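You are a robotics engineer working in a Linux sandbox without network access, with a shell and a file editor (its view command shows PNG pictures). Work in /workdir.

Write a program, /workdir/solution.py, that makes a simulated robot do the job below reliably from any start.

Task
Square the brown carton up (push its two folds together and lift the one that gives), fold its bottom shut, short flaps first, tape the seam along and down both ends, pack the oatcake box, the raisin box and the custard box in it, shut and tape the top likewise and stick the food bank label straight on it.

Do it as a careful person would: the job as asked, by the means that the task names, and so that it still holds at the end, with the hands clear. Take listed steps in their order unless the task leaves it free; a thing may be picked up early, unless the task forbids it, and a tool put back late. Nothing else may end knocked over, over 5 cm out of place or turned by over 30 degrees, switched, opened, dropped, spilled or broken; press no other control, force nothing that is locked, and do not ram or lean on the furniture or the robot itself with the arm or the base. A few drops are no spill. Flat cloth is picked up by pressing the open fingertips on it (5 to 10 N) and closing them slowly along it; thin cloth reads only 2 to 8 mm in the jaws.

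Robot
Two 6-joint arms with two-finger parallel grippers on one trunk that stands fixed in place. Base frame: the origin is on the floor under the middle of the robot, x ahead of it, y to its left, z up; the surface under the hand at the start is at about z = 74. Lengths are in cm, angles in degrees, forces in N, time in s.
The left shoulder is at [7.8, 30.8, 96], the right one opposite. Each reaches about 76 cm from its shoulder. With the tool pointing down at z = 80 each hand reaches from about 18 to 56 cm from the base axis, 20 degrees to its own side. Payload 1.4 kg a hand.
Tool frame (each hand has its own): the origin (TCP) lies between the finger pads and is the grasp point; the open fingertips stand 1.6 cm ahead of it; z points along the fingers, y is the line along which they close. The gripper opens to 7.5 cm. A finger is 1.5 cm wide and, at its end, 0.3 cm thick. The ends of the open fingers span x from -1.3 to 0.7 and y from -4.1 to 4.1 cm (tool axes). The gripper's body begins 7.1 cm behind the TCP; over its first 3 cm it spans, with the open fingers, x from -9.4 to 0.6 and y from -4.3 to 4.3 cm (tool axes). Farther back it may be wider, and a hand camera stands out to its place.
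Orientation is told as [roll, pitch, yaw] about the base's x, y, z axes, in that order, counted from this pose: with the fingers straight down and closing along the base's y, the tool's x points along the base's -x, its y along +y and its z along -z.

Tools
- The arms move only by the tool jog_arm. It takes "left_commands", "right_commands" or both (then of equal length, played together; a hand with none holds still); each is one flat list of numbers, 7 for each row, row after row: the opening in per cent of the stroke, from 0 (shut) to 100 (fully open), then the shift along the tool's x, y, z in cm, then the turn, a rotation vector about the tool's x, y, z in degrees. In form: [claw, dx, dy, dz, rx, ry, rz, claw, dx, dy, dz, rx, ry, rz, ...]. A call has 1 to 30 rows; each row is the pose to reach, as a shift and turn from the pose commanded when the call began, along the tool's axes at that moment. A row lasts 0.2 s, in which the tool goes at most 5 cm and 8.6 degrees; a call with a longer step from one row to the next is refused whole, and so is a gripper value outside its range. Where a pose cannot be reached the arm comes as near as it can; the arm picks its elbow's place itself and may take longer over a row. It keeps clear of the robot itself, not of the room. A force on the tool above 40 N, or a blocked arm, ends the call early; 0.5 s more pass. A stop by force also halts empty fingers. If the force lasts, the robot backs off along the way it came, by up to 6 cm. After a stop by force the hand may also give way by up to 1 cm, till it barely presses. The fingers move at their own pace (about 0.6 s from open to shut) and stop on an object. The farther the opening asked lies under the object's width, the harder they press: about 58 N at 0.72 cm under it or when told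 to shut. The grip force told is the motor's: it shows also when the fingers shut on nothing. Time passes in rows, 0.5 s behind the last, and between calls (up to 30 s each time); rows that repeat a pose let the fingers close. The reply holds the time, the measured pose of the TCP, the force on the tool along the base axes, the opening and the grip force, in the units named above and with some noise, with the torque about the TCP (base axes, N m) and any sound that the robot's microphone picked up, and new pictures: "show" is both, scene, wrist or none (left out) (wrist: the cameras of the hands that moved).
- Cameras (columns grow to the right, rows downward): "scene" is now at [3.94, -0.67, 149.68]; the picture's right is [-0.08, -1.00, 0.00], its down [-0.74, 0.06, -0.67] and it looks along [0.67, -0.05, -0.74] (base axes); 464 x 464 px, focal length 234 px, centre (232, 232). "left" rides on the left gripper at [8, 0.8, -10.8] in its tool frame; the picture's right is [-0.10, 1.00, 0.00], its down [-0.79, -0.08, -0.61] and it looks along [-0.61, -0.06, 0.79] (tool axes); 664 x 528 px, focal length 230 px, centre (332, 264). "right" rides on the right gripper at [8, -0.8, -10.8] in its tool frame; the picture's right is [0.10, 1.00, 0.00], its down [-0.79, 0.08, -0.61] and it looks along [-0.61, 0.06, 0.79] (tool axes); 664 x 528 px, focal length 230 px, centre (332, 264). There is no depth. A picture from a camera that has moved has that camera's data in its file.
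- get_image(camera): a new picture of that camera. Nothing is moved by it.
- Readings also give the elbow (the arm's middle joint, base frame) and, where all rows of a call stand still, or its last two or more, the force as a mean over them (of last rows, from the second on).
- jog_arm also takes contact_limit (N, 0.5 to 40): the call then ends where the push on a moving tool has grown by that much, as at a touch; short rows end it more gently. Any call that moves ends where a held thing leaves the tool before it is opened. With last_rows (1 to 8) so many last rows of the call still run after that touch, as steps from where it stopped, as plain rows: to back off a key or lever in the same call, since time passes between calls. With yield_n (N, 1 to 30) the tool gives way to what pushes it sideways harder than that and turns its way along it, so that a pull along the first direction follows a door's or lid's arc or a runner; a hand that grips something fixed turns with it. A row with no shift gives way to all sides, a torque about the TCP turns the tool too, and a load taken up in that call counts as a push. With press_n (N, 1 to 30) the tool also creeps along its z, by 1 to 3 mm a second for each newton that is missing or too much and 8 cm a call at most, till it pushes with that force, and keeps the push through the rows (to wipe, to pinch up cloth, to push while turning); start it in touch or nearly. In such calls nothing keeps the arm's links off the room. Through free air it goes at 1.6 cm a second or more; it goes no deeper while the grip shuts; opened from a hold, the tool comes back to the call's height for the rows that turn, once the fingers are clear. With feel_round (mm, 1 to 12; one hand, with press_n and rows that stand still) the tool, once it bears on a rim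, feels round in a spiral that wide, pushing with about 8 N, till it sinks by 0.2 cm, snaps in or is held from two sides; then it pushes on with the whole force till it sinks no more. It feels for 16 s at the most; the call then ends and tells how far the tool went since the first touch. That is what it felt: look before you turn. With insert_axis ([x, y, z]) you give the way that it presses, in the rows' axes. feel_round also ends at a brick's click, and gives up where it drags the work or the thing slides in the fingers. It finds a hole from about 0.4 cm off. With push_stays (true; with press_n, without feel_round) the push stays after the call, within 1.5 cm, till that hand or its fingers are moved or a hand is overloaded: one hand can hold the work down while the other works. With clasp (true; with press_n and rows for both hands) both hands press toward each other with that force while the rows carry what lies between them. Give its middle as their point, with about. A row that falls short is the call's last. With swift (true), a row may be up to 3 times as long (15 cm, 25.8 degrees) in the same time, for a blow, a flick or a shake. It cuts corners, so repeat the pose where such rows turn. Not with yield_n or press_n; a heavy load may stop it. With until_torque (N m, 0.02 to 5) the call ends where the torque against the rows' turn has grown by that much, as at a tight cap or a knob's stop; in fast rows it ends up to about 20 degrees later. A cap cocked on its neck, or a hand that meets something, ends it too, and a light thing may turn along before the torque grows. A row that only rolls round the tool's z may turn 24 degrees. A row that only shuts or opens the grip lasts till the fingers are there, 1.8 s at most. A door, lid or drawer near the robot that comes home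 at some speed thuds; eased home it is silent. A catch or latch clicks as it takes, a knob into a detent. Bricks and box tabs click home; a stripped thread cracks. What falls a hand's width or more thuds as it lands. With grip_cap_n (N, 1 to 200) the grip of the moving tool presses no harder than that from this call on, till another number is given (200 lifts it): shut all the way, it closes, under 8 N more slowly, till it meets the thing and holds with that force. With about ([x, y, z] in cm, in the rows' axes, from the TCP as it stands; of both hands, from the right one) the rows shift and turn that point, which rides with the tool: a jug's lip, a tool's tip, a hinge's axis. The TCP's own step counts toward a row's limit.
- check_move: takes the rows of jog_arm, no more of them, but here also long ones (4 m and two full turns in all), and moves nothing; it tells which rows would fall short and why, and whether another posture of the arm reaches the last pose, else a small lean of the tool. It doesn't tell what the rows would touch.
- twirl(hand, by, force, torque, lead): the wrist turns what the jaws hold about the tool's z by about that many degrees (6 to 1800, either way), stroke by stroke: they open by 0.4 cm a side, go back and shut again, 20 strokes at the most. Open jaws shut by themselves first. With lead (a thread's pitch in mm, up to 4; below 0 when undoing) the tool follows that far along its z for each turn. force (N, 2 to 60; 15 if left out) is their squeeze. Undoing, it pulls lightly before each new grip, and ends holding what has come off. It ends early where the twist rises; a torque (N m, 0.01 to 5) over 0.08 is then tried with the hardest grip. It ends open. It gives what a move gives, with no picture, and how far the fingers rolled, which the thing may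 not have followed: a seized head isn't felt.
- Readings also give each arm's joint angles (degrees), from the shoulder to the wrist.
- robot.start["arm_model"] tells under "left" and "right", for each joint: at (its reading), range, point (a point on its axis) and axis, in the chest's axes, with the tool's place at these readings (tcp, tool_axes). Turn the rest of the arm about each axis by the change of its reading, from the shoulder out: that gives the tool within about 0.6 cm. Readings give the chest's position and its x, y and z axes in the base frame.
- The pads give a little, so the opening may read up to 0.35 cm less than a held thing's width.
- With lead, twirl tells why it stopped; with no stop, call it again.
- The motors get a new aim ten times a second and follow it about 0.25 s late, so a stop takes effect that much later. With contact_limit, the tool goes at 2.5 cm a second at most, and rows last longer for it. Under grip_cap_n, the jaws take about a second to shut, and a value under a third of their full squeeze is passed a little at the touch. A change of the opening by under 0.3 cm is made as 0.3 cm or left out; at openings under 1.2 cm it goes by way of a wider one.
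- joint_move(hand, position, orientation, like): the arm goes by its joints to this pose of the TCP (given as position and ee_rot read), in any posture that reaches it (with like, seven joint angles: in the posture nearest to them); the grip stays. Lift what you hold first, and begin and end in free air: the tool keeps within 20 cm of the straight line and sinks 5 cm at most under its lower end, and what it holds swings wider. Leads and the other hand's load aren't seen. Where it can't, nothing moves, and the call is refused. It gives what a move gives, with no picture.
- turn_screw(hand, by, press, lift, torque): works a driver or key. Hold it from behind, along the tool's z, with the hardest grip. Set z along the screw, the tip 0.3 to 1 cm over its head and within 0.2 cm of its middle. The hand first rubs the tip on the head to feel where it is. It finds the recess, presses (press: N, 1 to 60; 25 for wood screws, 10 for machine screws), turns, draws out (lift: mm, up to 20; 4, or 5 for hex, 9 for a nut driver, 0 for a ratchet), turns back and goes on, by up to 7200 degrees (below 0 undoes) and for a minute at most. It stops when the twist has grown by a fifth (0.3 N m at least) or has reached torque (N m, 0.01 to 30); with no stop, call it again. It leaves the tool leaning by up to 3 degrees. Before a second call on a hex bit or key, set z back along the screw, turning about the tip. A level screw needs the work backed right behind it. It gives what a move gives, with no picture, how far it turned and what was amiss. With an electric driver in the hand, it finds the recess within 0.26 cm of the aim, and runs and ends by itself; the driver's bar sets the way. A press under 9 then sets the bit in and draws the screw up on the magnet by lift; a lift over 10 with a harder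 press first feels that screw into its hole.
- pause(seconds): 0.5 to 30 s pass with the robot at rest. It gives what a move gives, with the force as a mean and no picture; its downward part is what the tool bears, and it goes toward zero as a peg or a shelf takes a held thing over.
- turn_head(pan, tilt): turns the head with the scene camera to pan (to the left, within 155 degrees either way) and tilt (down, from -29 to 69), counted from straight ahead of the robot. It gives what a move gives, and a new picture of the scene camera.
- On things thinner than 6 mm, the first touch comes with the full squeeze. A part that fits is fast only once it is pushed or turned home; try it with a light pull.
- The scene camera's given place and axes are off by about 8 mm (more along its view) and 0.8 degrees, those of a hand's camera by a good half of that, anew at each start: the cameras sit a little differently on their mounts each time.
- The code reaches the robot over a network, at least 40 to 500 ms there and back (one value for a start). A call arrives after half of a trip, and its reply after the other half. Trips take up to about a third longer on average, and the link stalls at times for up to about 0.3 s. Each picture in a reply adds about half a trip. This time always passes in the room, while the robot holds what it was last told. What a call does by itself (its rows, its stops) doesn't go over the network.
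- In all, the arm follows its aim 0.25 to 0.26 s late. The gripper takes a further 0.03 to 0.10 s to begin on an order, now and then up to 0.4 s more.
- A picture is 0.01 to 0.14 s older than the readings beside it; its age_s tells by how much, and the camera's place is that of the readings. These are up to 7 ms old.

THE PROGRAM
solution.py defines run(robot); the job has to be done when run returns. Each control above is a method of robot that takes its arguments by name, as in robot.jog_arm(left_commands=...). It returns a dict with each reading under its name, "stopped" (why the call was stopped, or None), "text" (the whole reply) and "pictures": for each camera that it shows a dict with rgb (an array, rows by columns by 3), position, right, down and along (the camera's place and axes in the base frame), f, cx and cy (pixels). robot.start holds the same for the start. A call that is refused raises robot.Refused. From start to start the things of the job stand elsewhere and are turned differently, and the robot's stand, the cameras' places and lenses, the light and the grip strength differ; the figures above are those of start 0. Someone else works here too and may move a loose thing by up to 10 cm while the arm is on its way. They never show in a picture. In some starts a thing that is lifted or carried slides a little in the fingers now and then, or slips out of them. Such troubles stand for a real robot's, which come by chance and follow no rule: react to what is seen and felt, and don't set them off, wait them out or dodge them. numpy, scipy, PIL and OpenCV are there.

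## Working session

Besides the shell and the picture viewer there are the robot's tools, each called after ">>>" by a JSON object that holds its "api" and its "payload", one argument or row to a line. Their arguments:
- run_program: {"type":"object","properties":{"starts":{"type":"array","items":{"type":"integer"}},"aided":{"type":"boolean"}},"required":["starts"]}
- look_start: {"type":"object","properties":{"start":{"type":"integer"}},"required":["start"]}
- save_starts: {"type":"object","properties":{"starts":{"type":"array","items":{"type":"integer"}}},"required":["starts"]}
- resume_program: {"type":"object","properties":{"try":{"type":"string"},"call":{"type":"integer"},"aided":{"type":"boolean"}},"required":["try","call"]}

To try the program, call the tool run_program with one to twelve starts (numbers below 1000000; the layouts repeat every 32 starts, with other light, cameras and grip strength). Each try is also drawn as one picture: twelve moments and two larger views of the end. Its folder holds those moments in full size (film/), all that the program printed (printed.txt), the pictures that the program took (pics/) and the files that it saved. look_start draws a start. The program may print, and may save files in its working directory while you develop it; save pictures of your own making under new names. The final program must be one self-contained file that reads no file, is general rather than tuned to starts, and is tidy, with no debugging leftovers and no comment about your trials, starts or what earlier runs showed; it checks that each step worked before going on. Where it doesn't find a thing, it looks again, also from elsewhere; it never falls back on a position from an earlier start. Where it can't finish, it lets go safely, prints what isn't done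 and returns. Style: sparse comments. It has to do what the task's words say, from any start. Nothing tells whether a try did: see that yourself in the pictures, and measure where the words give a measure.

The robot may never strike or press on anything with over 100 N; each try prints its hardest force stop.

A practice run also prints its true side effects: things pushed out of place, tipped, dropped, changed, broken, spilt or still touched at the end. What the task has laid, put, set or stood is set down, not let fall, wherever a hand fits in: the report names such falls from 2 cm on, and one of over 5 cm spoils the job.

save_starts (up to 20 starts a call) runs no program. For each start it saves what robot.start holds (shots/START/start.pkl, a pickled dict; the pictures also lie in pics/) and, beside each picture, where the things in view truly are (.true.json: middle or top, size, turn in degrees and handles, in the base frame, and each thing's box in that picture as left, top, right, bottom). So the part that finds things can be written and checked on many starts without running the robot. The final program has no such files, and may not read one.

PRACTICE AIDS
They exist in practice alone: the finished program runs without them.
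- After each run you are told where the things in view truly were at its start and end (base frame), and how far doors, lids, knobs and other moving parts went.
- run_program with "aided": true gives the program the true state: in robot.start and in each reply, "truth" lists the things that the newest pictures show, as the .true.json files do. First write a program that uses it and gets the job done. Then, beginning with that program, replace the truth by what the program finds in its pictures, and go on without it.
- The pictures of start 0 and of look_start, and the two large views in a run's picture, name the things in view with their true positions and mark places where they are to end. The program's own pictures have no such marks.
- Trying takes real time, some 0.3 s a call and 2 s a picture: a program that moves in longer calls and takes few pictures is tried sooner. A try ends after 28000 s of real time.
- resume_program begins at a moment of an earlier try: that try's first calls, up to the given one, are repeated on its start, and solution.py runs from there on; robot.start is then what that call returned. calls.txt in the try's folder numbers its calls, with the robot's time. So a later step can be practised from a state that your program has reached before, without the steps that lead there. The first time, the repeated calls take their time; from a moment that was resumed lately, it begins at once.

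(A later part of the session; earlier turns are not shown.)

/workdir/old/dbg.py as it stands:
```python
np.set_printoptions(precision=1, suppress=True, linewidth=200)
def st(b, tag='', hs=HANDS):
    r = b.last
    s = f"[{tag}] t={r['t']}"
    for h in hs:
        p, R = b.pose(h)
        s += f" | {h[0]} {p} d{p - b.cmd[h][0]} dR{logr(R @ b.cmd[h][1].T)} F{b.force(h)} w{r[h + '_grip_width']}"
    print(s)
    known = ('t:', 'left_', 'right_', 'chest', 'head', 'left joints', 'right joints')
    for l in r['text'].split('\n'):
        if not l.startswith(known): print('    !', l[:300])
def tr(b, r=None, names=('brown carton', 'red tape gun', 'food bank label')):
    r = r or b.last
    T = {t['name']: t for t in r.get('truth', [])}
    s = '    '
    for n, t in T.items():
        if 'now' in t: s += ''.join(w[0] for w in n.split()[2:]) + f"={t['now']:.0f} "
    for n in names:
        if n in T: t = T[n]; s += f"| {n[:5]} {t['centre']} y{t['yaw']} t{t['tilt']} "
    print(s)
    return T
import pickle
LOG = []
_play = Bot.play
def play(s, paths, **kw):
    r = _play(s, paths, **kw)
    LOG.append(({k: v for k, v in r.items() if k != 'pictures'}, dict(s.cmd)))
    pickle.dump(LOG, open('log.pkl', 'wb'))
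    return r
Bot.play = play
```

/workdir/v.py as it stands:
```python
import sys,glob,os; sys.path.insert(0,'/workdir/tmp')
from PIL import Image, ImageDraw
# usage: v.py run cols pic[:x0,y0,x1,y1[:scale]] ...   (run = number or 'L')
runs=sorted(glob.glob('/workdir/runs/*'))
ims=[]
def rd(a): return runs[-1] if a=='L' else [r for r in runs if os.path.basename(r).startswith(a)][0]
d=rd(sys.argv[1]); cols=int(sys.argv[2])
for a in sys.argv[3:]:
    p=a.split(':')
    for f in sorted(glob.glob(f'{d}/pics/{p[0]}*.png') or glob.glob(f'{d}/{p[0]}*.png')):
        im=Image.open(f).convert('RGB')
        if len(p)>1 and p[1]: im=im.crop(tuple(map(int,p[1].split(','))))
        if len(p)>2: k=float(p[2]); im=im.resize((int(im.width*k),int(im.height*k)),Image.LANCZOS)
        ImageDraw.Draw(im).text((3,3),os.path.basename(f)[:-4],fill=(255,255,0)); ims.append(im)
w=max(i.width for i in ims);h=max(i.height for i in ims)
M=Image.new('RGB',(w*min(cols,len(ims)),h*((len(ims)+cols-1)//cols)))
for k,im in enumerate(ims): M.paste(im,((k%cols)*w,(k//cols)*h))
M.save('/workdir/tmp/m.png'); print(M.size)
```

>>> {"api": "resume_program", "payload": {
  "try": "048_start27",
  "call": 108,
  "aided": true
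}}

```text
start 27: the program ran to its end; ended at 299 s after 26 calls; force stops 0; side effects: none; picture: runs/052_start27/film.png
truly, at the start (base frame, cm): brown carton middle [43.8, -4.0, 74.2], turned -91.0 degrees; oatcake box middle [36.5, 20.0, 76.0], turned -87.0 degrees; brown carton inside top [39.3, -3.9, 81.8], turned -91.0 degrees; raisin box middle [46.7, 25.9, 75.8], turned 72.0 degrees; custard box middle [58.1, 17.8, 76.1], turned 4.0 degrees; food bank label middle [69.0, 10.0, 81.5], turned -90.0 degrees; brown carton front bottom flap middle [34.9, -3.8, 74.2], turned to 0.0 degrees (shut 90.0, open 0.0); brown carton left bottom flap middle [35.3, -0.3, 74.8], turned to 0.0 degrees (shut 90.0, open 0.0); brown carton back bottom flap middle [34.7, -18.8, 75.1], turned to 0.0 degrees (shut 90.0, open 0.0); brown carton left wall middle [43.8, -0.4, 74.8], turned to 2.0 degrees (shut 90.0, open 0.0); brown carton back wall middle [43.6, -18.9, 75.1], turned to 178.0 degrees (shut 90.0, open 0.0); brown carton front top flap middle [52.6, -4.1, 74.2], turned to 0.0 degrees (shut 90.0, open 0.0); brown carton left top flap middle [52.3, -0.5, 74.8], turned to 0.0 degrees (shut 90.0, open 0.0); brown carton back top flap middle [52.5, -19.1, 75.1], turned to 0.0 degrees (shut 90.0, open 0.0); red tape gun middle [53.4, -39.6, 76.9], turned 10.0 degrees
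truly, at the end (base frame, cm): brown carton middle [31.7, -0.3, 86.6], turned -95.0 degrees; oatcake box middle [36.5, 20.0, 76.0], turned -87.0 degrees; brown carton inside top [39.4, -1.0, 91.1], turned -95.0 degrees; raisin box middle [46.7, 25.9, 75.8], turned 72.0 degrees; custard box middle [58.1, 17.8, 76.1], turned 4.0 degrees; food bank label middle [69.0, 10.0, 81.5], turned -90.0 degrees; brown carton left bottom flap middle [39.9, 6.1, 90.5], turned to 102.4 degrees (shut 90.0, open 0.0); brown carton front bottom flap middle [35.5, -0.7, 91.7], turned to 90.6 degrees (shut 90.0, open 0.0); brown carton back bottom flap middle [43.2, -2.0, 91.7], turned to 90.6 degrees (shut 90.0, open 0.0); brown carton right wall middle [38.3, -12.5, 86.6], turned to 87.5 degrees (shut 90.0, open 0.0); brown carton left wall middle [40.4, 9.8, 86.6], turned to 87.5 degrees (shut 90.0, open 0.0); brown carton right bottom flap middle [38.8, -8.8, 90.6], turned to 101.5 degrees (shut 90.0, open 0.0); brown carton back wall middle [47.0, -2.3, 86.6], turned to 92.5 degrees (shut 90.0, open 0.0); brown carton right top flap middle [38.3, -12.5, 78.2], turned to -0.0 degrees (shut 90.0, open 0.0); brown carton left top flap middle [40.4, 9.8, 78.2], turned to -0.0 degrees (shut 90.0, open 0.0); brown carton front top flap middle [31.8, -0.3, 77.8], turned to 1.4 degrees (shut 90.0, open 0.0)
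truly, parts that move: brown carton front bottom flap turns from 90 (shut) to 0 (open) degrees: 0 at the start, 0 to 90.6 on the way, 90.6 at the end; brown carton left bottom flap turns from 90 (shut) to 0 (open) degrees: 0 at the start, 0 to 102.6 on the way, 102.4 at the end; brown carton back bottom flap turns from 90 (shut) to 0 (open) degrees: 0 at the start, 0 to 90.6 on the way, 90.6 at the end; brown carton left wall turns from 90 (shut) to 0 (open) degrees: 2 at the start, 2 to 87.5 on the way, 87.5 at the end; brown carton back wall turns from 90 (shut) to 0 (open) degrees: 178 at the start, 92.5 to 178 on the way, 92.5 at the end; brown carton front top flap turns from 90 (shut) to 0 (open) degrees: 0 at the start, 0 to 2.4 on the way, 1.4 at the end; brown carton left top flap turns from 90 (shut) to 0 (open) degrees: 0 at the start, 0 to 0 on the way, -0 at the end; brown carton back top flap turns from 90 (shut) to 0 (open) degrees: 0 at the start, 0 to 0 on the way, 0 at the end
.8 -11.6 93.5] e[1.2 0.6 1.4] F[-3 -4 -4] bbf=91 bw=92 fbf=91 ftf=2 lbf=103 lw=88 rbf=102 rw=88 |brown [31.2, -4.2, 86.6] y-95 t90
      roller [ 39.7 -12.1  93.1]
[(-6, 0, 0, 0)] t264 R[ 39.1 -10.4 93.5] e[1.5 0.7 1.8] F[-1 -2 -3] bbf=91 bw=92 fbf=91 ftf=2 lbf=103 lw=88 rbf=102 rw=88 |brown [31.2, -4.2, 86.6] y-95 t90
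      roller [ 39.9 -10.8  93.1]
[(-5, -0.4, 0, 0)] t266 R[39.7 -9.2 93.5] e[1.9 1. 2.2] F[ 0 -2 -3] bbf=91 bw=92 fbf=91 ftf=2 lbf=103 lw=88 rbf=102 rw=88 |brown [31.2, -4.2, 86.6] y-95 t90
      roller [40.6 -9.3 93.2]
[(-4, -0.8, 0, 0)] t267 R[40.3 -7.9 93.5] e[2.4 1.3 2.6] F[ 0 -2 -4] bbf=91 bw=92 fbf=91 ftf=2 lbf=103 lw=88 rbf=102 rw=88 |brown [31.2, -4.2, 86.6] y-95 t90
      roller [40.9 -8.2 93.2]
   ! heard: snap, rip
[(-2, 1.3, 0, -4)] t268 R[38.8 -7.1 93.5] e[0.7 0.1 0.5] F[-1 -5 -6] bbf=91 bw=92 fbf=91 ftf=2 lbf=103 lw=88 rbf=102 rw=88 |brown [31.2, -4.2, 86.6] y-95 t90
      roller [39.5 -7.4 93.1]
   ! heard: rip, rip
[(-10, 1.3, 0, -4)] t271 R[ 37.5 -14.  93.4] e[0.3 1.2 0.4] F[1 2 3] bbf=91 bw=92 fbf=91 ftf=2 lbf=103 lw=88 rbf=102 rw=88 |brown [31.2, -4.2, 86.6] y-95 t90
      roller [ 38.4 -13.9  93.1]
   ! heard: snap
[free] t275 L[39.5 2.5 97.7] e[ 0.1 0. -0.4] F[ 1 -2 -1] R[ 36.6 -20.  87.9] e[-0.1 0.1 0.2] F[ 4 -1 -1] bbf=91 bw=92 fbf=91 ftf=2 lbf=103 lw=88 rbf=102 rw=88 |brown [31.2, -4.2, 86.6] y-95 t90
[(-12.2, -4)] t277 R[ 36.8 -17.5 87.5] e[-0.2 -0.2 -0.2] F[-1 -3 -7] bbf=91 bw=92 fbf=91 ftf=2 lbf=103 lw=88 rbf=102 rw=88 |brown [31.2, -4.2, 86.6] y-95 t90
      roller [ 37.7 -18.   87.1]
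[(-11.2, -4)] t278 R[ 36.8 -16.8 87.3] e[-0.3 -0.5 -0.4] F[-2 -4 -9] bbf=91 bw=92 fbf=91 ftf=2 lbf=102 lw=88 rbf=102 rw=88 |brown [31.3, -3.5, 86.6] y-95 t90
      roller [ 37.6 -17.1  87. ]
[(-10.2, -2.5)] t280 R[ 37.3 -15.6 89. ] e[ 0.1 -0.3 -0.2] F[ 0 -2 -8] bbf=91 bw=92 fbf=91 ftf=1 lbf=102 lw=88 rbf=102 rw=88 |brown [31.5, -2.2, 86.6] y-95 t90
      roller [ 38.  -16.   88.6]
[(-9.2, -1)] t281 R[ 37.2 -14.6 90.5] e[-0.1 -0.3 -0.2] F[-2 -3 -7] bbf=91 bw=92 fbf=91 ftf=1 lbf=102 lw=88 rbf=102 rw=88 |brown [31.6, -1.2, 86.6] y-95 t90
      roller [ 37.9 -15.   90.2]
[(-8.2, -3)] t283 R[ 37.4 -13.7 88.7] e[-0. -0.3 0. ] F[ 1 0 -1] bbf=91 bw=92 fbf=91 ftf=1 lbf=102 lw=88 rbf=102 rw=88 |brown [31.7, -0.3, 86.6] y-95 t90
      roller [ 38.2 -14.1  88.3]
[away] t285 R[ 35.1 -35.2 96.5] e[ 0.1 -0.2 -0.2] F[ -2  2 -11] bbf=91 bw=92 fbf=91 ftf=1 lbf=102 lw=88 rbf=102 rw=88 |brown [31.7, -0.3, 86.6] y-95 t90
      roller [ 36.1 -35.8  96.4]
```

```bash
cd /workdir && python3 v.py L 1 $(ls runs/052*/pics | grep right.png | tail -1 | sed 's/.png//'); head -c 2600 runs/052*/printed.txt | cut -c1-110
```

```text
(664, 528)
[near] t259 R[ 37.3 -15.2 95.9] e[ 0.1 -0.  0.2] F[3 1 0] bbf=91 bw=92 fbf=91 ftf=2 lbf=103 lw=88 rbf=102 rw=8
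      roller [ 38.2 -15.3  95.5]
[(-10, 1.6, 0, 0)] t260 R[ 37.3 -15.2 93.5] e[ 0.1 -0.1 0.2] F[2 3 0] bbf=91 bw=92 fbf=91 ftf=2 lbf=103 lw=88 
      roller [ 38.  -15.4  93.1]
   ! heard: rip
[(-9, 1.2, 0, 0)] t261 R[ 37.7 -14.  93.4] e[0.3 0.1 0.5] F[-1 0 -2] bbf=91 bw=92 fbf=91 ftf=2 lbf=103 lw=88 r
      roller [ 38.5 -14.3  93.1]
[(-8, 0.8, 0, 0)] t262 R[ 38.3 -12.9 93.4] e[0.9 0.3 0.9] F[-1 -4 -6] bbf=91 bw=92 fbf=91 ftf=2 lbf=103 lw=88 
      roller [ 39.  -13.2  93.1]
[(-7, 0.4, 0, 0)] t263 R[ 38.8 -11.6 93.5] e[1.2 0.6 1.4] F[-3 -4 -4] bbf=91 bw=92 fbf=91 ftf=2 lbf=103 lw=88 
      roller [ 39.7 -12.1  93.1]
[(-6, 0, 0, 0)] t264 R[ 39.1 -10.4 93.5] e[1.5 0.7 1.8] F[-1 -2 -3] bbf=91 bw=92 fbf=91 ftf=2 lbf=103 lw=88 rb
      roller [ 39.9 -10.8  93.1]
[(-5, -0.4, 0, 0)] t266 R[39.7 -9.2 93.5] e[1.9 1. 2.2] F[ 0 -2 -3] bbf=91 bw=92 fbf=91 ftf=2 lbf=103 lw=88 rb
      roller [40.6 -9.3 93.2]
[(-4, -0.8, 0, 0)] t267 R[40.3 -7.9 93.5] e[2.4 1.3 2.6] F[ 0 -2 -4] bbf=91 bw=92 fbf=91 ftf=2 lbf=103 lw=88 r
      roller [40.9 -8.2 93.2]
   ! heard: snap, rip
[(-2, 1.3, 0, -4)] t268 R[38.8 -7.1 93.5] e[0.7 0.1 0.5] F[-1 -5 -6] bbf=91 bw=92 fbf=91 ftf=2 lbf=103 lw=88 r
      roller [39.5 -7.4 93.1]
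   ! heard: rip, rip
[(-10, 1.3, 0, -4)] t271 R[ 37.5 -14.  93.4] e[0.3 1.2 0.4] F[1 2 3] bbf=91 bw=92 fbf=91 ftf=2 lbf=103 lw=88 r
      roller [ 38.4 -13.9  93.1]
   ! heard: snap
[free] t275 L[39.5 2.5 97.7] e[ 0.1 0. -0.4] F[ 1 -2 -1] R[ 36.6 -20.  87.9] e[-0.1 0.1 0.2] F[ 4 -1 -1] bbf=9
[(-12.2, -4)] t277 R[ 36.8 -17.5 87.5] e[-0.2 -0.2 -0.2] F[-1 -3 -7] bbf=91 bw=92 fbf=91 ftf=2 lbf=103 lw=88 r
      roller [ 37.7 -18.   87.1]
[(-11.2, -4)] t278 R[ 36.8 -16.8 87.3] e[-0.3 -0.5 -0.4] F[-2 -4 -9] bbf=91 bw=92 fbf=91 ftf=2 lbf=102 lw=88 r
      roller [ 37.6 -17.1  87. ]
[(-10.2, -2.5)] t280 R[ 37.3 -15.6 89. ] e[ 0.1 -0.3 -0.2
```

View /workdir/tmp/m.png

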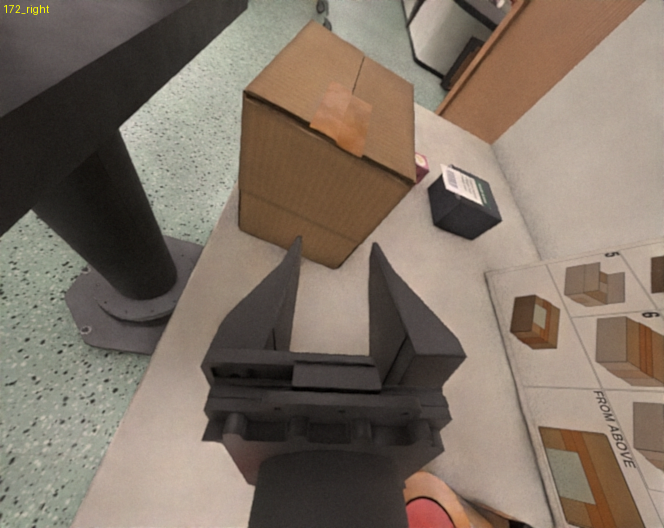

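```bash
cd /workdir; ls; ls src tmp; cat src/kin.py; cat src/bot.py
```

```text
__pycache__
dry.py
dry2.py
mk.py
mk.sh
old
pics
runs
shots
solution.py
src
start0
tmp
v.py
src:
bot.py
core0.py
dbg.py
exp1.py
exp10.py
exp11.py
exp12.py
exp13.py
exp14.py
exp15.py
exp16.py
exp17.py
exp18.py
exp19.py
exp2.py
exp20.py
exp21.py
exp22.py
exp23.py
exp24.py
exp25.py
exp3.py
exp4.py
exp5.py
exp6.py
exp7.py
exp8.py
exp9.py
gunlib.py
kin.py
tiplib.py

tmp:
body.py
body2.py
bodyP.pkl
ck_creased.pkl
ck_gun.pkl
ck_held.pkl
ck_lift.pkl
ck_pin.pkl
ck_short.pkl
ck_square.pkl
ck_stand.pkl
ck_top.pkl
flip.py
flip2.py
fr.py
g1.py
g2.py
gk.py
gm.py
hv.py
lay.py
lay0.png
lay1.png
lay2.py
log.pkl
m.png
m2.png
mont.py
pin.py
sp.py
t1.py
t2.py
t3.py
import cv2
import numpy as np
from scipy.spatial.transform import Rotation as Rot

X, Y, Z = np.eye(3)
DOWN = np.diag([-1.0, 1.0, -1.0])


def A(*v):
    return np.array(v, float)


def norm(v):
    return float(np.linalg.norm(v))


def unit(v):
    return np.asarray(v, float) / norm(v)


def sin(a):
    return np.sin(np.radians(a))


def cos(a):
    return np.cos(np.radians(a))


def wrap(a, period=360):
    return (a + period / 2) % period - period / 2


def heading(v):
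    return float(np.degrees(np.arctan2(v[1], v[0])))


def rotv(v):
    return cv2.Rodrigues(np.radians(np.asarray(v, float)))[0]


def logr(R):
    return Rot.from_matrix(R).as_rotvec(degrees=True)


def rpy(r, p, y):
    return rotv(Z * y) @ rotv(Y * p) @ rotv(X * r) @ DOWN


def to_rpy(R):
    return Rot.from_matrix(R @ DOWN).as_euler('xyz', degrees=True)


def frame(z, x):
    z = unit(z)
    x = unit(x - z * np.dot(x, z))
    return np.column_stack([x, np.cross(z, x), z])


def lean(way, tilt, roll=0):
    """Fingers tilted from straight down toward a heading, then rolled."""
    return rotv(Z * way) @ rotv(-Y * tilt) @ rotv(Z * roll) @ DOWN


# ---------------------------------------------------------------- arm model

SIDE = {'left': 1, 'right': -1}
UPPER, FORE, BEND, WRIST, HAND, CRANK = 26.4, 25.22, 13.76, 7.4, 16.55, 4.45
LIMITS = np.array([[-148, 173], [-88, 118], [16, 175], [-88, 88], [2, 178], [-118, 118]], float)
STIFFNESS = A(80, 80, 80, 10, 10, 10)
FRICTION = A(0.33, 0.52, 0.55, 0.6, 0.52, 0.35)


def ik(hand, p, R):
    """Joint angles for a TCP pose, and their least distance from a limit."""
    s, z = SIDE[hand], R[:, 2]
    w = p - CRANK * R[:, 0] - HAND * z - A(6, 30 * s, 96)
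    az = np.arctan2(w[1], w[0])
    e, n = A(np.cos(az), np.sin(az), 0), A(-np.sin(az), np.cos(az), 0)
    side = np.arcsin(np.clip(z @ n, -1, 1))
    pitch = (np.arctan2(z @ e, z[2]) + 0.5) % (2 * np.pi) - 0.5
    r = np.hypot(w[0], w[1]) - 2 - WRIST * np.sin(pitch)
    v = w[2] - WRIST * np.cos(pitch)
    c = (r * r + v * v - UPPER ** 2 - FORE ** 2) / (2 * UPPER * FORE)
    elbow = np.arccos(np.clip(c, -1, 1))
    shoulder = np.arctan2(r, v) - np.arctan2(FORE * np.sin(elbow), UPPER + FORE * np.cos(elbow))
    x0 = np.cos(pitch) * e - np.sin(pitch) * Z
    roll = np.arctan2(R[:, 0] @ np.cross(z, x0), R[:, 0] @ x0)
    q = np.degrees([-s * az, shoulder, elbow, pitch - shoulder - elbow, s * side, -s * roll])
    q += [0, 0, BEND, -BEND, 90, 0]
    return q, min((q - LIMITS[:, 0]).min(), (LIMITS[:, 1] - q).min()) + min(0, (1 - c) * 200)


def chain(hand, q):
    """TCP pose, and a point and the axis of each joint."""
    s = SIDE[hand]
    e, n = A(cos(q[0]), -s * sin(q[0]), 0), A(s * sin(q[0]), cos(q[0]), 0)
    pitch, side, roll = q[1] + q[2] + q[3], s * (q[4] - 90), -s * q[5]
    p0 = A(6, 30 * s, 96)
    p1 = p0 + 2 * e
    p2 = p1 + UPPER * (sin(q[1]) * e + cos(q[1]) * Z)
    p3 = p2 + FORE * (sin(q[1] + q[2] - BEND) * e + cos(q[1] + q[2] - BEND) * Z)
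    d = sin(pitch) * e + cos(pitch) * Z
    p4 = p3 + WRIST * d
    z, x0 = cos(side) * d + sin(side) * n, cos(pitch) * e - sin(pitch) * Z
    x = cos(roll) * x0 + sin(roll) * np.cross(z, x0)
    R = np.column_stack([x, np.cross(z, x), z])
    return p4 + CRANK * x + HAND * z, R, np.array([p0, p1, p2, p3, p4, p4]), np.array([-s * Z, n, n, n, -s * x0, -s * z])


def fk(hand, q):
    return chain(hand, q)[:2]


def give(hand, q, point, force):
    """Degrees by which the joints must be aimed further to exert a force at a point."""
    points, axes = chain(hand, q)[2:]
    return np.degrees(np.cross(axes, point - points) @ force / 100 / STIFFNESS)



# ---------------------------------------------------------------- arm shape

PLATE = A(16, 87)
FINGER = np.array([[-0.3, 0.1, 1.0, 0.6], [-0.6, 0.3, -0.6, 0.9], [-0.6, 0.6, -2.6, 1.2], [-2.6, 0.6, -2.6, 1.1],
                   [-1, 1, -5, 1.7], [-4.2, 1, -5, 1.7]])
PALM = np.array([[x, y, -7.4, 1.6] for x in (-0.9, -4.4, -7.9) for y in (-2.8, 0, 2.8)]
                + [[-4.4, 0, -11.5, 3], [-4.4, 0, -16.5, 3.2], [1.5, 0, -12.2, 0.9], [5, 0, -12, 0.9], [8.5, 0, -11.6, 1.9]])


def balls(hand, q, width=0):
    """The hand and forearm as spheres (x, y, z, radius); the fingers come first."""
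    p, R, joints, axes = chain(hand, q)
    finger = FINGER + [0, width / 2, 0, 0]
    tool = np.vstack([finger, finger * [1, -1, 1, 1], PALM])
    arm = [[*(joints[4] + SIDE[hand] * axes[4] * 6.5), 3.8], [*joints[3], 3.8]]
    arm += [[*(joints[2] + (joints[3] - joints[2]) * t), 3.5] for t in (0, 0.3, 0.55, 0.8)]
    return np.vstack([np.column_stack([p + tool[:, :3] @ R.T, tool[:, 3]]), arm])


def off_plate(s):
    d = s[:, [0, 2]] - PLATE
    return (np.linalg.norm(np.maximum(d, 0), axis=1) + np.minimum(d.max(1), 0) - s[:, 3]).min()


def apart(a, b):
    return (np.linalg.norm(a[:, None, :3] - b[None, :, :3], axis=2) - a[:, None, 3] - b[None, :, 3]).min()

# ---------------------------------------------------------------- motion

HANDS = ('left', 'right')
TCP, TIP = A(0, 0, 0), A(-0.1, 0, 1.6)


class Aim:
    """Where the tool point `at` is to be, the tool's axes, the force it exerts and the grip."""

    def __init__(self, p, R, at=TIP, f=(0, 0, 0), grip=None):
        self.p, self.R, self.at, self.f, self.grip = A(*p), R, A(*at), A(*f), grip

    def point(self, at):
        return self.p + self.R @ (at - self.at)

    def but(self, by=(0, 0, 0), **changes):
        aim = Aim(**{**vars(self), **changes})
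        aim.p = aim.p + A(*by)
        return aim

    def joints(self, hand):
        return ik(hand, self.point(TCP), self.R)


class Arm:
    def __init__(self, hand, reading):
        self.hand, self.load = hand, None
        self.grip = 100 if reading[hand + '_grip_width'] > 7 else 0
        self.read(reading)
        self.settle()

    def read(self, reading):
        hand = self.hand
        self.p, self.R = A(*reading[hand + '_position']), rpy(*reading[hand + '_ee_rot'])
        self.force, self.width = A(*reading[hand + '_force']), reading[hand + '_grip_width']

    def settle(self):
        self.sent = self.p, self.R
        self.aim = Aim(self.p, self.R, TCP, grip=self.grip)
        self.q, self.play, self.trim = self.aim.joints(self.hand)[0], np.zeros(6), np.zeros(6)

    def point(self, at=TIP):
        return self.p + self.R @ at

    def command(self, aim):
        """The pose to ask for, so that the soft joints come to rest at the aim."""
        q = aim.joints(self.hand)[0]
        self.play = np.clip(self.play + (q - self.q) / 0.12, -1, 1)
        self.trim = self.trim * np.exp(-norm(q - self.q) / 40)
        self.q, self.aim, self.grip = q, aim, aim.grip
        ask = q + self.play * FRICTION + self.trim + give(self.hand, q, aim.p, aim.f)
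        if self.load:
            ask += give(self.hand, q, aim.point(self.load[1]), self.load[0] * Z)
        return fk(self.hand, np.clip(ask, LIMITS[:, 0] + 0.7, LIMITS[:, 1] - 0.7))


def between(hand, a, b, t, swing):
    f = a.f + (b.f - a.f) * t
    if swing:
        qa, qb = a.joints(hand)[0], b.joints(hand)[0]
        p, R = fk(hand, qa + (qb - qa) * t)
        return Aim(p + R @ b.at, R, b.at, f, b.grip)
    start = a.point(b.at)
    return Aim(start + (b.p - start) * t, a.R @ rotv(logr(a.R.T @ b.R) * t), b.at, f, b.grip)


def span(a, b, step, turn):
    return max(norm(b[0] - a[0]) / step, norm(logr(a[1].T @ b[1])) / turn)


class Body:
    def __init__(self, robot):
        self.robot, self.last = robot, robot.start
        self.arm = {hand: Arm(hand, robot.start) for hand in HANDS}
        self.left, self.right = self.arm['left'], self.arm['right']

    def take(self, reply):
        self.last = reply
        for arm in self.arm.values():
            arm.read(reply)
        return reply

    def move(self, left=None, right=None, step=4.0, turn=7.5, hold=0, swing=False, **options):
        """Runs the hands through their aims together; False if the robot stopped short."""
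        ways = {h: list(w) if isinstance(w, (list, tuple)) else [w]
                for h, w in zip(HANDS, (left, right)) if w is not None}
        rows = {h: [] for h in ways}
        for k in range(max(map(len, ways.values()))):
            legs, count = {}, 1
            for h, way in ways.items():
                a, b = self.arm[h].aim, way[min(k, len(way) - 1)]
                b = b.but(grip=a.grip) if b.grip is None else b
                poses = [between(h, a, b, t, swing) for t in np.linspace(0, 1, 5 if swing else 2)]
                poses = [(m.point(TCP), m.R) for m in poses]
                length = sum(span(p, q, step, turn) for p, q in zip(poses, poses[1:]))
                legs[h], count = (a, b), max(count, int(np.ceil(max(length, norm(b.f - a.f) / 2.5))))
            for i in range(1, count + 1):
                for h, (a, b) in legs.items():
                    rows[h].append((*self.arm[h].command(between(h, a, b, i / count, swing)), b.grip))
        return self.play({h: r + r[-1:] * hold for h, r in rows.items()}, **options)

    def play(self, rows, **options):
        queue, at = [], {h: self.arm[h].sent for h in rows}
        for row in zip(*rows.values()):
            row = dict(zip(rows, row))
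            count = int(max(span(at[h], row[h], 4.9, 8.4) for h in row)) + 1
            for t in np.arange(1, count + 1) / count:
                queue.append({h: (at[h][0] + (p - at[h][0]) * t, at[h][1] @ rotv(logr(at[h][1].T @ R) * t), grip)
                              for h, (p, R, grip) in row.items()})
            at = row
        for i in range(0, len(queue), 30):
            part, commands = queue[i:i + 30], {}
            for h in rows:
                p, R = self.arm[h].sent
                commands[h + '_commands'] = [float(v) for row in part for v in
                                             (row[h][2], *(R.T @ (row[h][0] - p)), *logr(R.T @ row[h][1]))]
                self.arm[h].sent = part[-1][h][:2]
            reply = self.take(self.robot.jog_arm(**commands, **options))
            if reply['stopped'] or 'out of reach' in reply['text']:
                for h in HANDS if reply['stopped'] else rows:
                    self.arm[h].settle()
                return False
        return True

    def steady(self, *hands, within=0.15, tries=3):
        """Trims the joints of hands in free air until the readings meet the aims."""
        for _ in range(tries):
            rows = {}
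            for h in hands:
                arm = self.arm[h]
                if norm(arm.point(arm.aim.at) - arm.aim.p) > within:
                    error = arm.q - ik(h, arm.p, arm.R)[0]
                    off = np.abs(error) > 0.1
                    arm.trim = arm.trim + np.where(off & (arm.play * error > 0), np.clip(error, -3, 3), 0)
                    arm.play = np.where(off, np.sign(error), arm.play)
                    rows[h] = [(*arm.command(arm.aim), arm.grip)]
            if not rows or not self.play(rows):
                break
```

```bash
cd /workdir; cat src/dbg.py src/gunlib.py mk.py dry.py v.py
```

```text
import pickle, base64, sys
np.set_printoptions(precision=1, suppress=True, linewidth=200)
LOG = []
KNOWN = ('t:', 'left_', 'right_', 'chest', 'head', 'left joints', 'right joints', 'stops so far')
def truth(b):
    return {t['name']: t for t in b.last.get('truth', [])}
def say(b, tag='', names=('brown carton',), hands=HANDS):
    s = f"[{tag}] t{b.last['t']:.0f}"
    for h in hands:
        a = b.arm[h]; p = a.point(a.aim.at)
        s += f" {h[0].upper()}{p} e{p - a.aim.p} F{a.force.round().astype(int)}"
    T = truth(b)
    s += ' ' + ' '.join(''.join(w[0] for w in n.split()[2:]) + f"={t['now']:.0f}" for n, t in sorted(T.items()) if 'now' in t and abs(t['now']) > 0.5)
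    for n in names:
        if n in T: t = T[n]; s += f" |{n[:5]} {t['centre']} y{t['yaw']:.0f} t{t['tilt']}"
    print(s.replace('  ', ' '))
_play = Body.play
def play(s, rows, **kw):
    for h, r in rows.items():
        q, m = s.arm[h].aim.joints(h)
        if m < 0: print('UNREACHABLE', h, s.arm[h].aim.p, q.round(), round(m, 1))
    ok = _play(s, rows, **kw)
    for l in s.last['text'].split('\n'):
        if l and not l.startswith(KNOWN): print('   !', l[:220])
    LOG.append(({k: v for k, v in s.last.items() if k != 'pictures'}, {h: a.sent for h, a in s.arm.items()}))
    pickle.dump(LOG, open('log.pkl', 'wb'))
    return ok
Body.play = play
def checkpoint(b, tag):
    st = {k: v for k, v in vars(b).items() if k not in ('robot', 'last')}
    def plain(v):
        if isinstance(v, dict): return {k: plain(x) for k, x in v.items()}
        if isinstance(v, (list, tuple)): return type(v)(plain(x) for x in v)
        if type(v).__name__ in globals() and hasattr(v, '__dict__'): return {'__class': type(v).__name__, **plain(vars(v))}
        return v
    pickle.dump((b.last['t'], plain(st), {k: v for k, v in b.last.items() if k != 'pictures'}), open(f'ck_{tag}.pkl', 'wb'))
def restore(b):
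    def build(v):
            d = {k: build(x) for k, x in v.items() if k != '__class'}
            if '__class' in v:
                o = object.__new__(globals()[v['__class']]); o.__dict__.update(d); return o
            return d
        if isinstance(v, (list, tuple)): return type(v)(build(x) for x in v)
        return v
    vars(b).update(build(pickle.loads(base64.b64decode(RESUME))[1]))
    b.left, b.right = b.arm['left'], b.arm['right']
    b.take(b.robot.start)
def peek(b, cams=('scene', 'left', 'right')):
    """True carton frame: columns along the length (to the left wall), to the back wall, to the bottom; and its middle."""
    T = {}
    for cam in cams:
        T.update({t['name']: t for t in b.robot.get_image(camera=cam).get('truth', b.last.get('truth', []))})
        b.last = {**b.last, 'truth': list(T.values())}
        piv = {k[13:]: A(*t['pivot']) for k, t in T.items() if 'flap' in k}
        pairs = lambda s: [piv[f'{w} bottom flap'] - piv[f'{w} top flap'] for w in s if f'{w} bottom flap' in piv and f'{w} top flap' in piv]
        if 'front bottom flap' in piv and 'back bottom flap' in piv or 'left bottom flap' in piv and 'right bottom flap' in piv: break
    return T
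def standing(b, end='bottom'):
    T = peek(b); p = {w: A(*T[f'brown carton {w} {end} flap']['pivot']) for w in ('front', 'back', 'left', 'right') if f'brown carton {w} {end} flap' in T}
    ax = [wrap(heading(T[f'brown carton {w} {end} flap']['axis']) - (90 if w in ('front', 'back') else 0), 180) for w in p]
    c = (p['front'] + p['back']) / 2 if 'front' in p and 'back' in p else (p['left'] + p['right']) / 2 + Z * 0.4
    print('carton', c, np.round(ax, 1))
    return c, rotv(Z * np.mean(ax))
GT = frame(A(cos(60), 0, -sin(60)), A(1, 0, 1))
GT = rotv(-Z * 7) @ GT
ROLLER = GT.T @ A(20.5, -7.3, 0)
def gun(p, tilt, W, f=(0, 0, 0)):
    return Aim(p, W @ rotv(-X * tilt) @ np.column_stack([-Z, -Y, -X]) @ GT, ROLLER, f=W @ A(*f), grip=0)
def sayg(b, tag, cams=('left',)):
    say(b, tag, hands=['right']); T = truth(b)
    for cam in cams: T.update({t['name']: t for t in b.robot.get_image(camera=cam).get('truth', [])})
    for k, t in T.items():
        if k == 'red tape gun':
            h = A(*t['handles'][0]); x = unit(A(*t['centre']) - h); z = b.right.R @ GT.T @ Z; y = unit(np.cross(z, x))
            print('      roller', h + 22.5 * x - 7.3 * y)
        elif 'tape' in k: print('      ', k, {a: v for a, v in t.items() if a not in ('name', 'box')})
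CAM = {'left': A(8, 0.8, -10.8), 'right': A(8, -0.8, -10.8)}
def view(h, eye, target, off=16):
    d = unit(A(*target) - A(*eye)); best = None
    for a in range(0, 360, 10):
        R = frame(d, A(0.3, 0.1, 1) if abs(d[2]) < 0.9 else X) @ rotv([0, 0, a]) @ rotv([0, off, 0])
        p = A(*eye) - R @ CAM[h]
        q, m = ik(h, p, R)
        score = min(m, 15) - abs(q[5]) / 20 + min(0, p[2] - 84) * 5
        if best is None or score > best[0]: best = score, p, R
    return Aim(*best[1:], TCP)
def down(b):
    at = Aim((46, -48, 76.9), rotv(Z * 36) @ frame(A(cos(60), 0, -sin(60)), A(1, 0, 1)), TCP, grip=0)
    b.move(right=at.but(Z * 20), swing=True, step=3, turn=6)
    b.move(right=[at.but(Z * 3), at], step=2); b.right.load = None
    b.move(right=[at.but(grip=60)], hold=2); b.move(right=at.but(Z * 14, grip=60))
import sys,glob,os,pickle,base64,subprocess
os.chdir('/workdir'); a=sys.argv[1:]; extra="RESUME = None\n"
if '@' in a[-1]:
    run,tag=a.pop().split('@'); d=[r for r in sorted(glob.glob('runs/*')) if os.path.basename(r).startswith(run)][0]
    raw=open(f'{d}/ck_{tag}.pkl','rb').read(); t=pickle.loads(raw)[0]
    calls=[l.split() for l in open(d+'/calls.txt') if l[0].isdigit()]
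    n=min(calls,key=lambda c:abs(float(c[1])-t)); print('resume',os.path.basename(d),'call',n,t)
    extra=f"RESUME = {base64.b64encode(raw).decode()!r}\nSTAGE = {tag!r}\n"
open('solution.py','w').write(''.join(open(f'src/{f}.py').read() for f in ['kin','bot','dbg']+a)+extra)
subprocess.run(['python3','-m','py_compile','solution.py']); subprocess.run(['date'])
import sys,pickle,json,os,base64,importlib.util,numpy as np
os.chdir('/workdir/tmp')
spec=importlib.util.spec_from_file_location('sol','/workdir/solution.py'); S=importlib.util.module_from_spec(spec); spec.loader.exec_module(S)
class Mock:
    class Refused(Exception): pass
    def __init__(s,n):
        s.start=pickle.load(open(f'/workdir/shots/{n}/start.pkl','rb'))
        T={}
        for c in ['scene','left','right']:
            for t in json.load(open(f'/workdir/shots/{n}/pics/000_{c}.true.json'))['things']: T[t['name']]=t
        s.start['truth']=list(T.values())
        s.r=dict(s.start)
        if S.RESUME:
            _,st,last=pickle.loads(base64.b64decode(S.RESUME)); s.start=dict(s.start,**last); s.r=dict(s.start)
            for h in S.HANDS: p,R=st['arm'][h]['sent']; s.r[h+'_position']=list(p); s.r[h+'_ee_rot']=list(S.to_rpy(R))
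        s.r['text']='t: 0'
    def jog_arm(s,**k):
        s.r=dict(s.r); n=0
        for h in ('left','right'):
            rows=k.get(h+'_commands')
            if rows:
                a=np.array(rows).reshape(-1,7); n=len(a); p=np.array(s.r[h+'_position']); R=S.rpy(*s.r[h+'_ee_rot'])
                s.r[h+'_position']=list(p+R@a[-1,1:4]); s.r[h+'_ee_rot']=list(S.to_rpy(R@S.rotv(a[-1,4:])))
        s.r['t']=round(s.r['t']+n*.2+.7,1)
        return s.r
    def __getattr__(s,k): return lambda **kw: s.r
_cmd=S.Arm.command; worst={}; LAST={}
def cmd(s,aim):
    q,m=aim.joints(s.hand)
    if m<worst.get(s.hand,(3,))[0]: worst[s.hand]=(m,aim.p.round(1),q.round())
    c=S.off_plate(S.balls(s.hand,q))
    if c<worst.get('plate'+s.hand,(1,))[0]: worst['plate'+s.hand]=(c,aim.p.round(1),q.round())
    LAST[s.hand]=S.balls(s.hand,q,(aim.grip or 0)*.075)
    if len(LAST)==2:
        c=S.apart(*LAST.values())
        if c<worst.get('apart',(2.5,))[0]: worst['apart']=(c,aim.p.round(1),q.round())
    return _cmd(s,aim)
S.Arm.command=cmd
_p=S._play
def p2(s,rows,**k):
    for h,w in worst.items(): print('MARGIN',h,round(w[0],1),w[1],w[2],'t',s.last['t'])
    worst.clear(); return _p(s,rows,**k)
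S._play=p2
m=Mock(int(sys.argv[1])); S.run(m); print('MARGIN end t',m.r['t'])
import sys,glob,os; sys.path.insert(0,'/workdir/tmp')
from PIL import Image, ImageDraw
# usage: v.py run cols pic[:x0,y0,x1,y1[:scale]] ...   (run = number or 'L')
runs=sorted(glob.glob('/workdir/runs/*'))
ims=[]
def rd(a): return runs[-1] if a=='L' else [r for r in runs if os.path.basename(r).startswith(a)][0]
d=rd(sys.argv[1]); cols=int(sys.argv[2])
for a in sys.argv[3:]:
    p=a.split(':')
    for f in sorted(glob.glob(f'{d}/pics/{p[0]}*.png') or glob.glob(f'{d}/{p[0]}*.png')):
        im=Image.open(f).convert('RGB')
        if len(p)>1 and p[1]: im=im.crop(tuple(map(int,p[1].split(','))))
        if len(p)>2: k=float(p[2]); im=im.resize((int(im.width*k),int(im.height*k)),Image.LANCZOS)
        ImageDraw.Draw(im).text((3,3),os.path.basename(f)[:-4],fill=(255,255,0)); ims.append(im)
w=max(i.width for i in ims);h=max(i.height for i in ims)
M=Image.new('RGB',(w*min(cols,len(ims)),h*((len(ims)+cols-1)//cols)))
for k,im in enumerate(ims): M.paste(im,((k%cols)*w,(k//cols)*h))
M.save('/workdir/tmp/m.png'); print(M.size)
```

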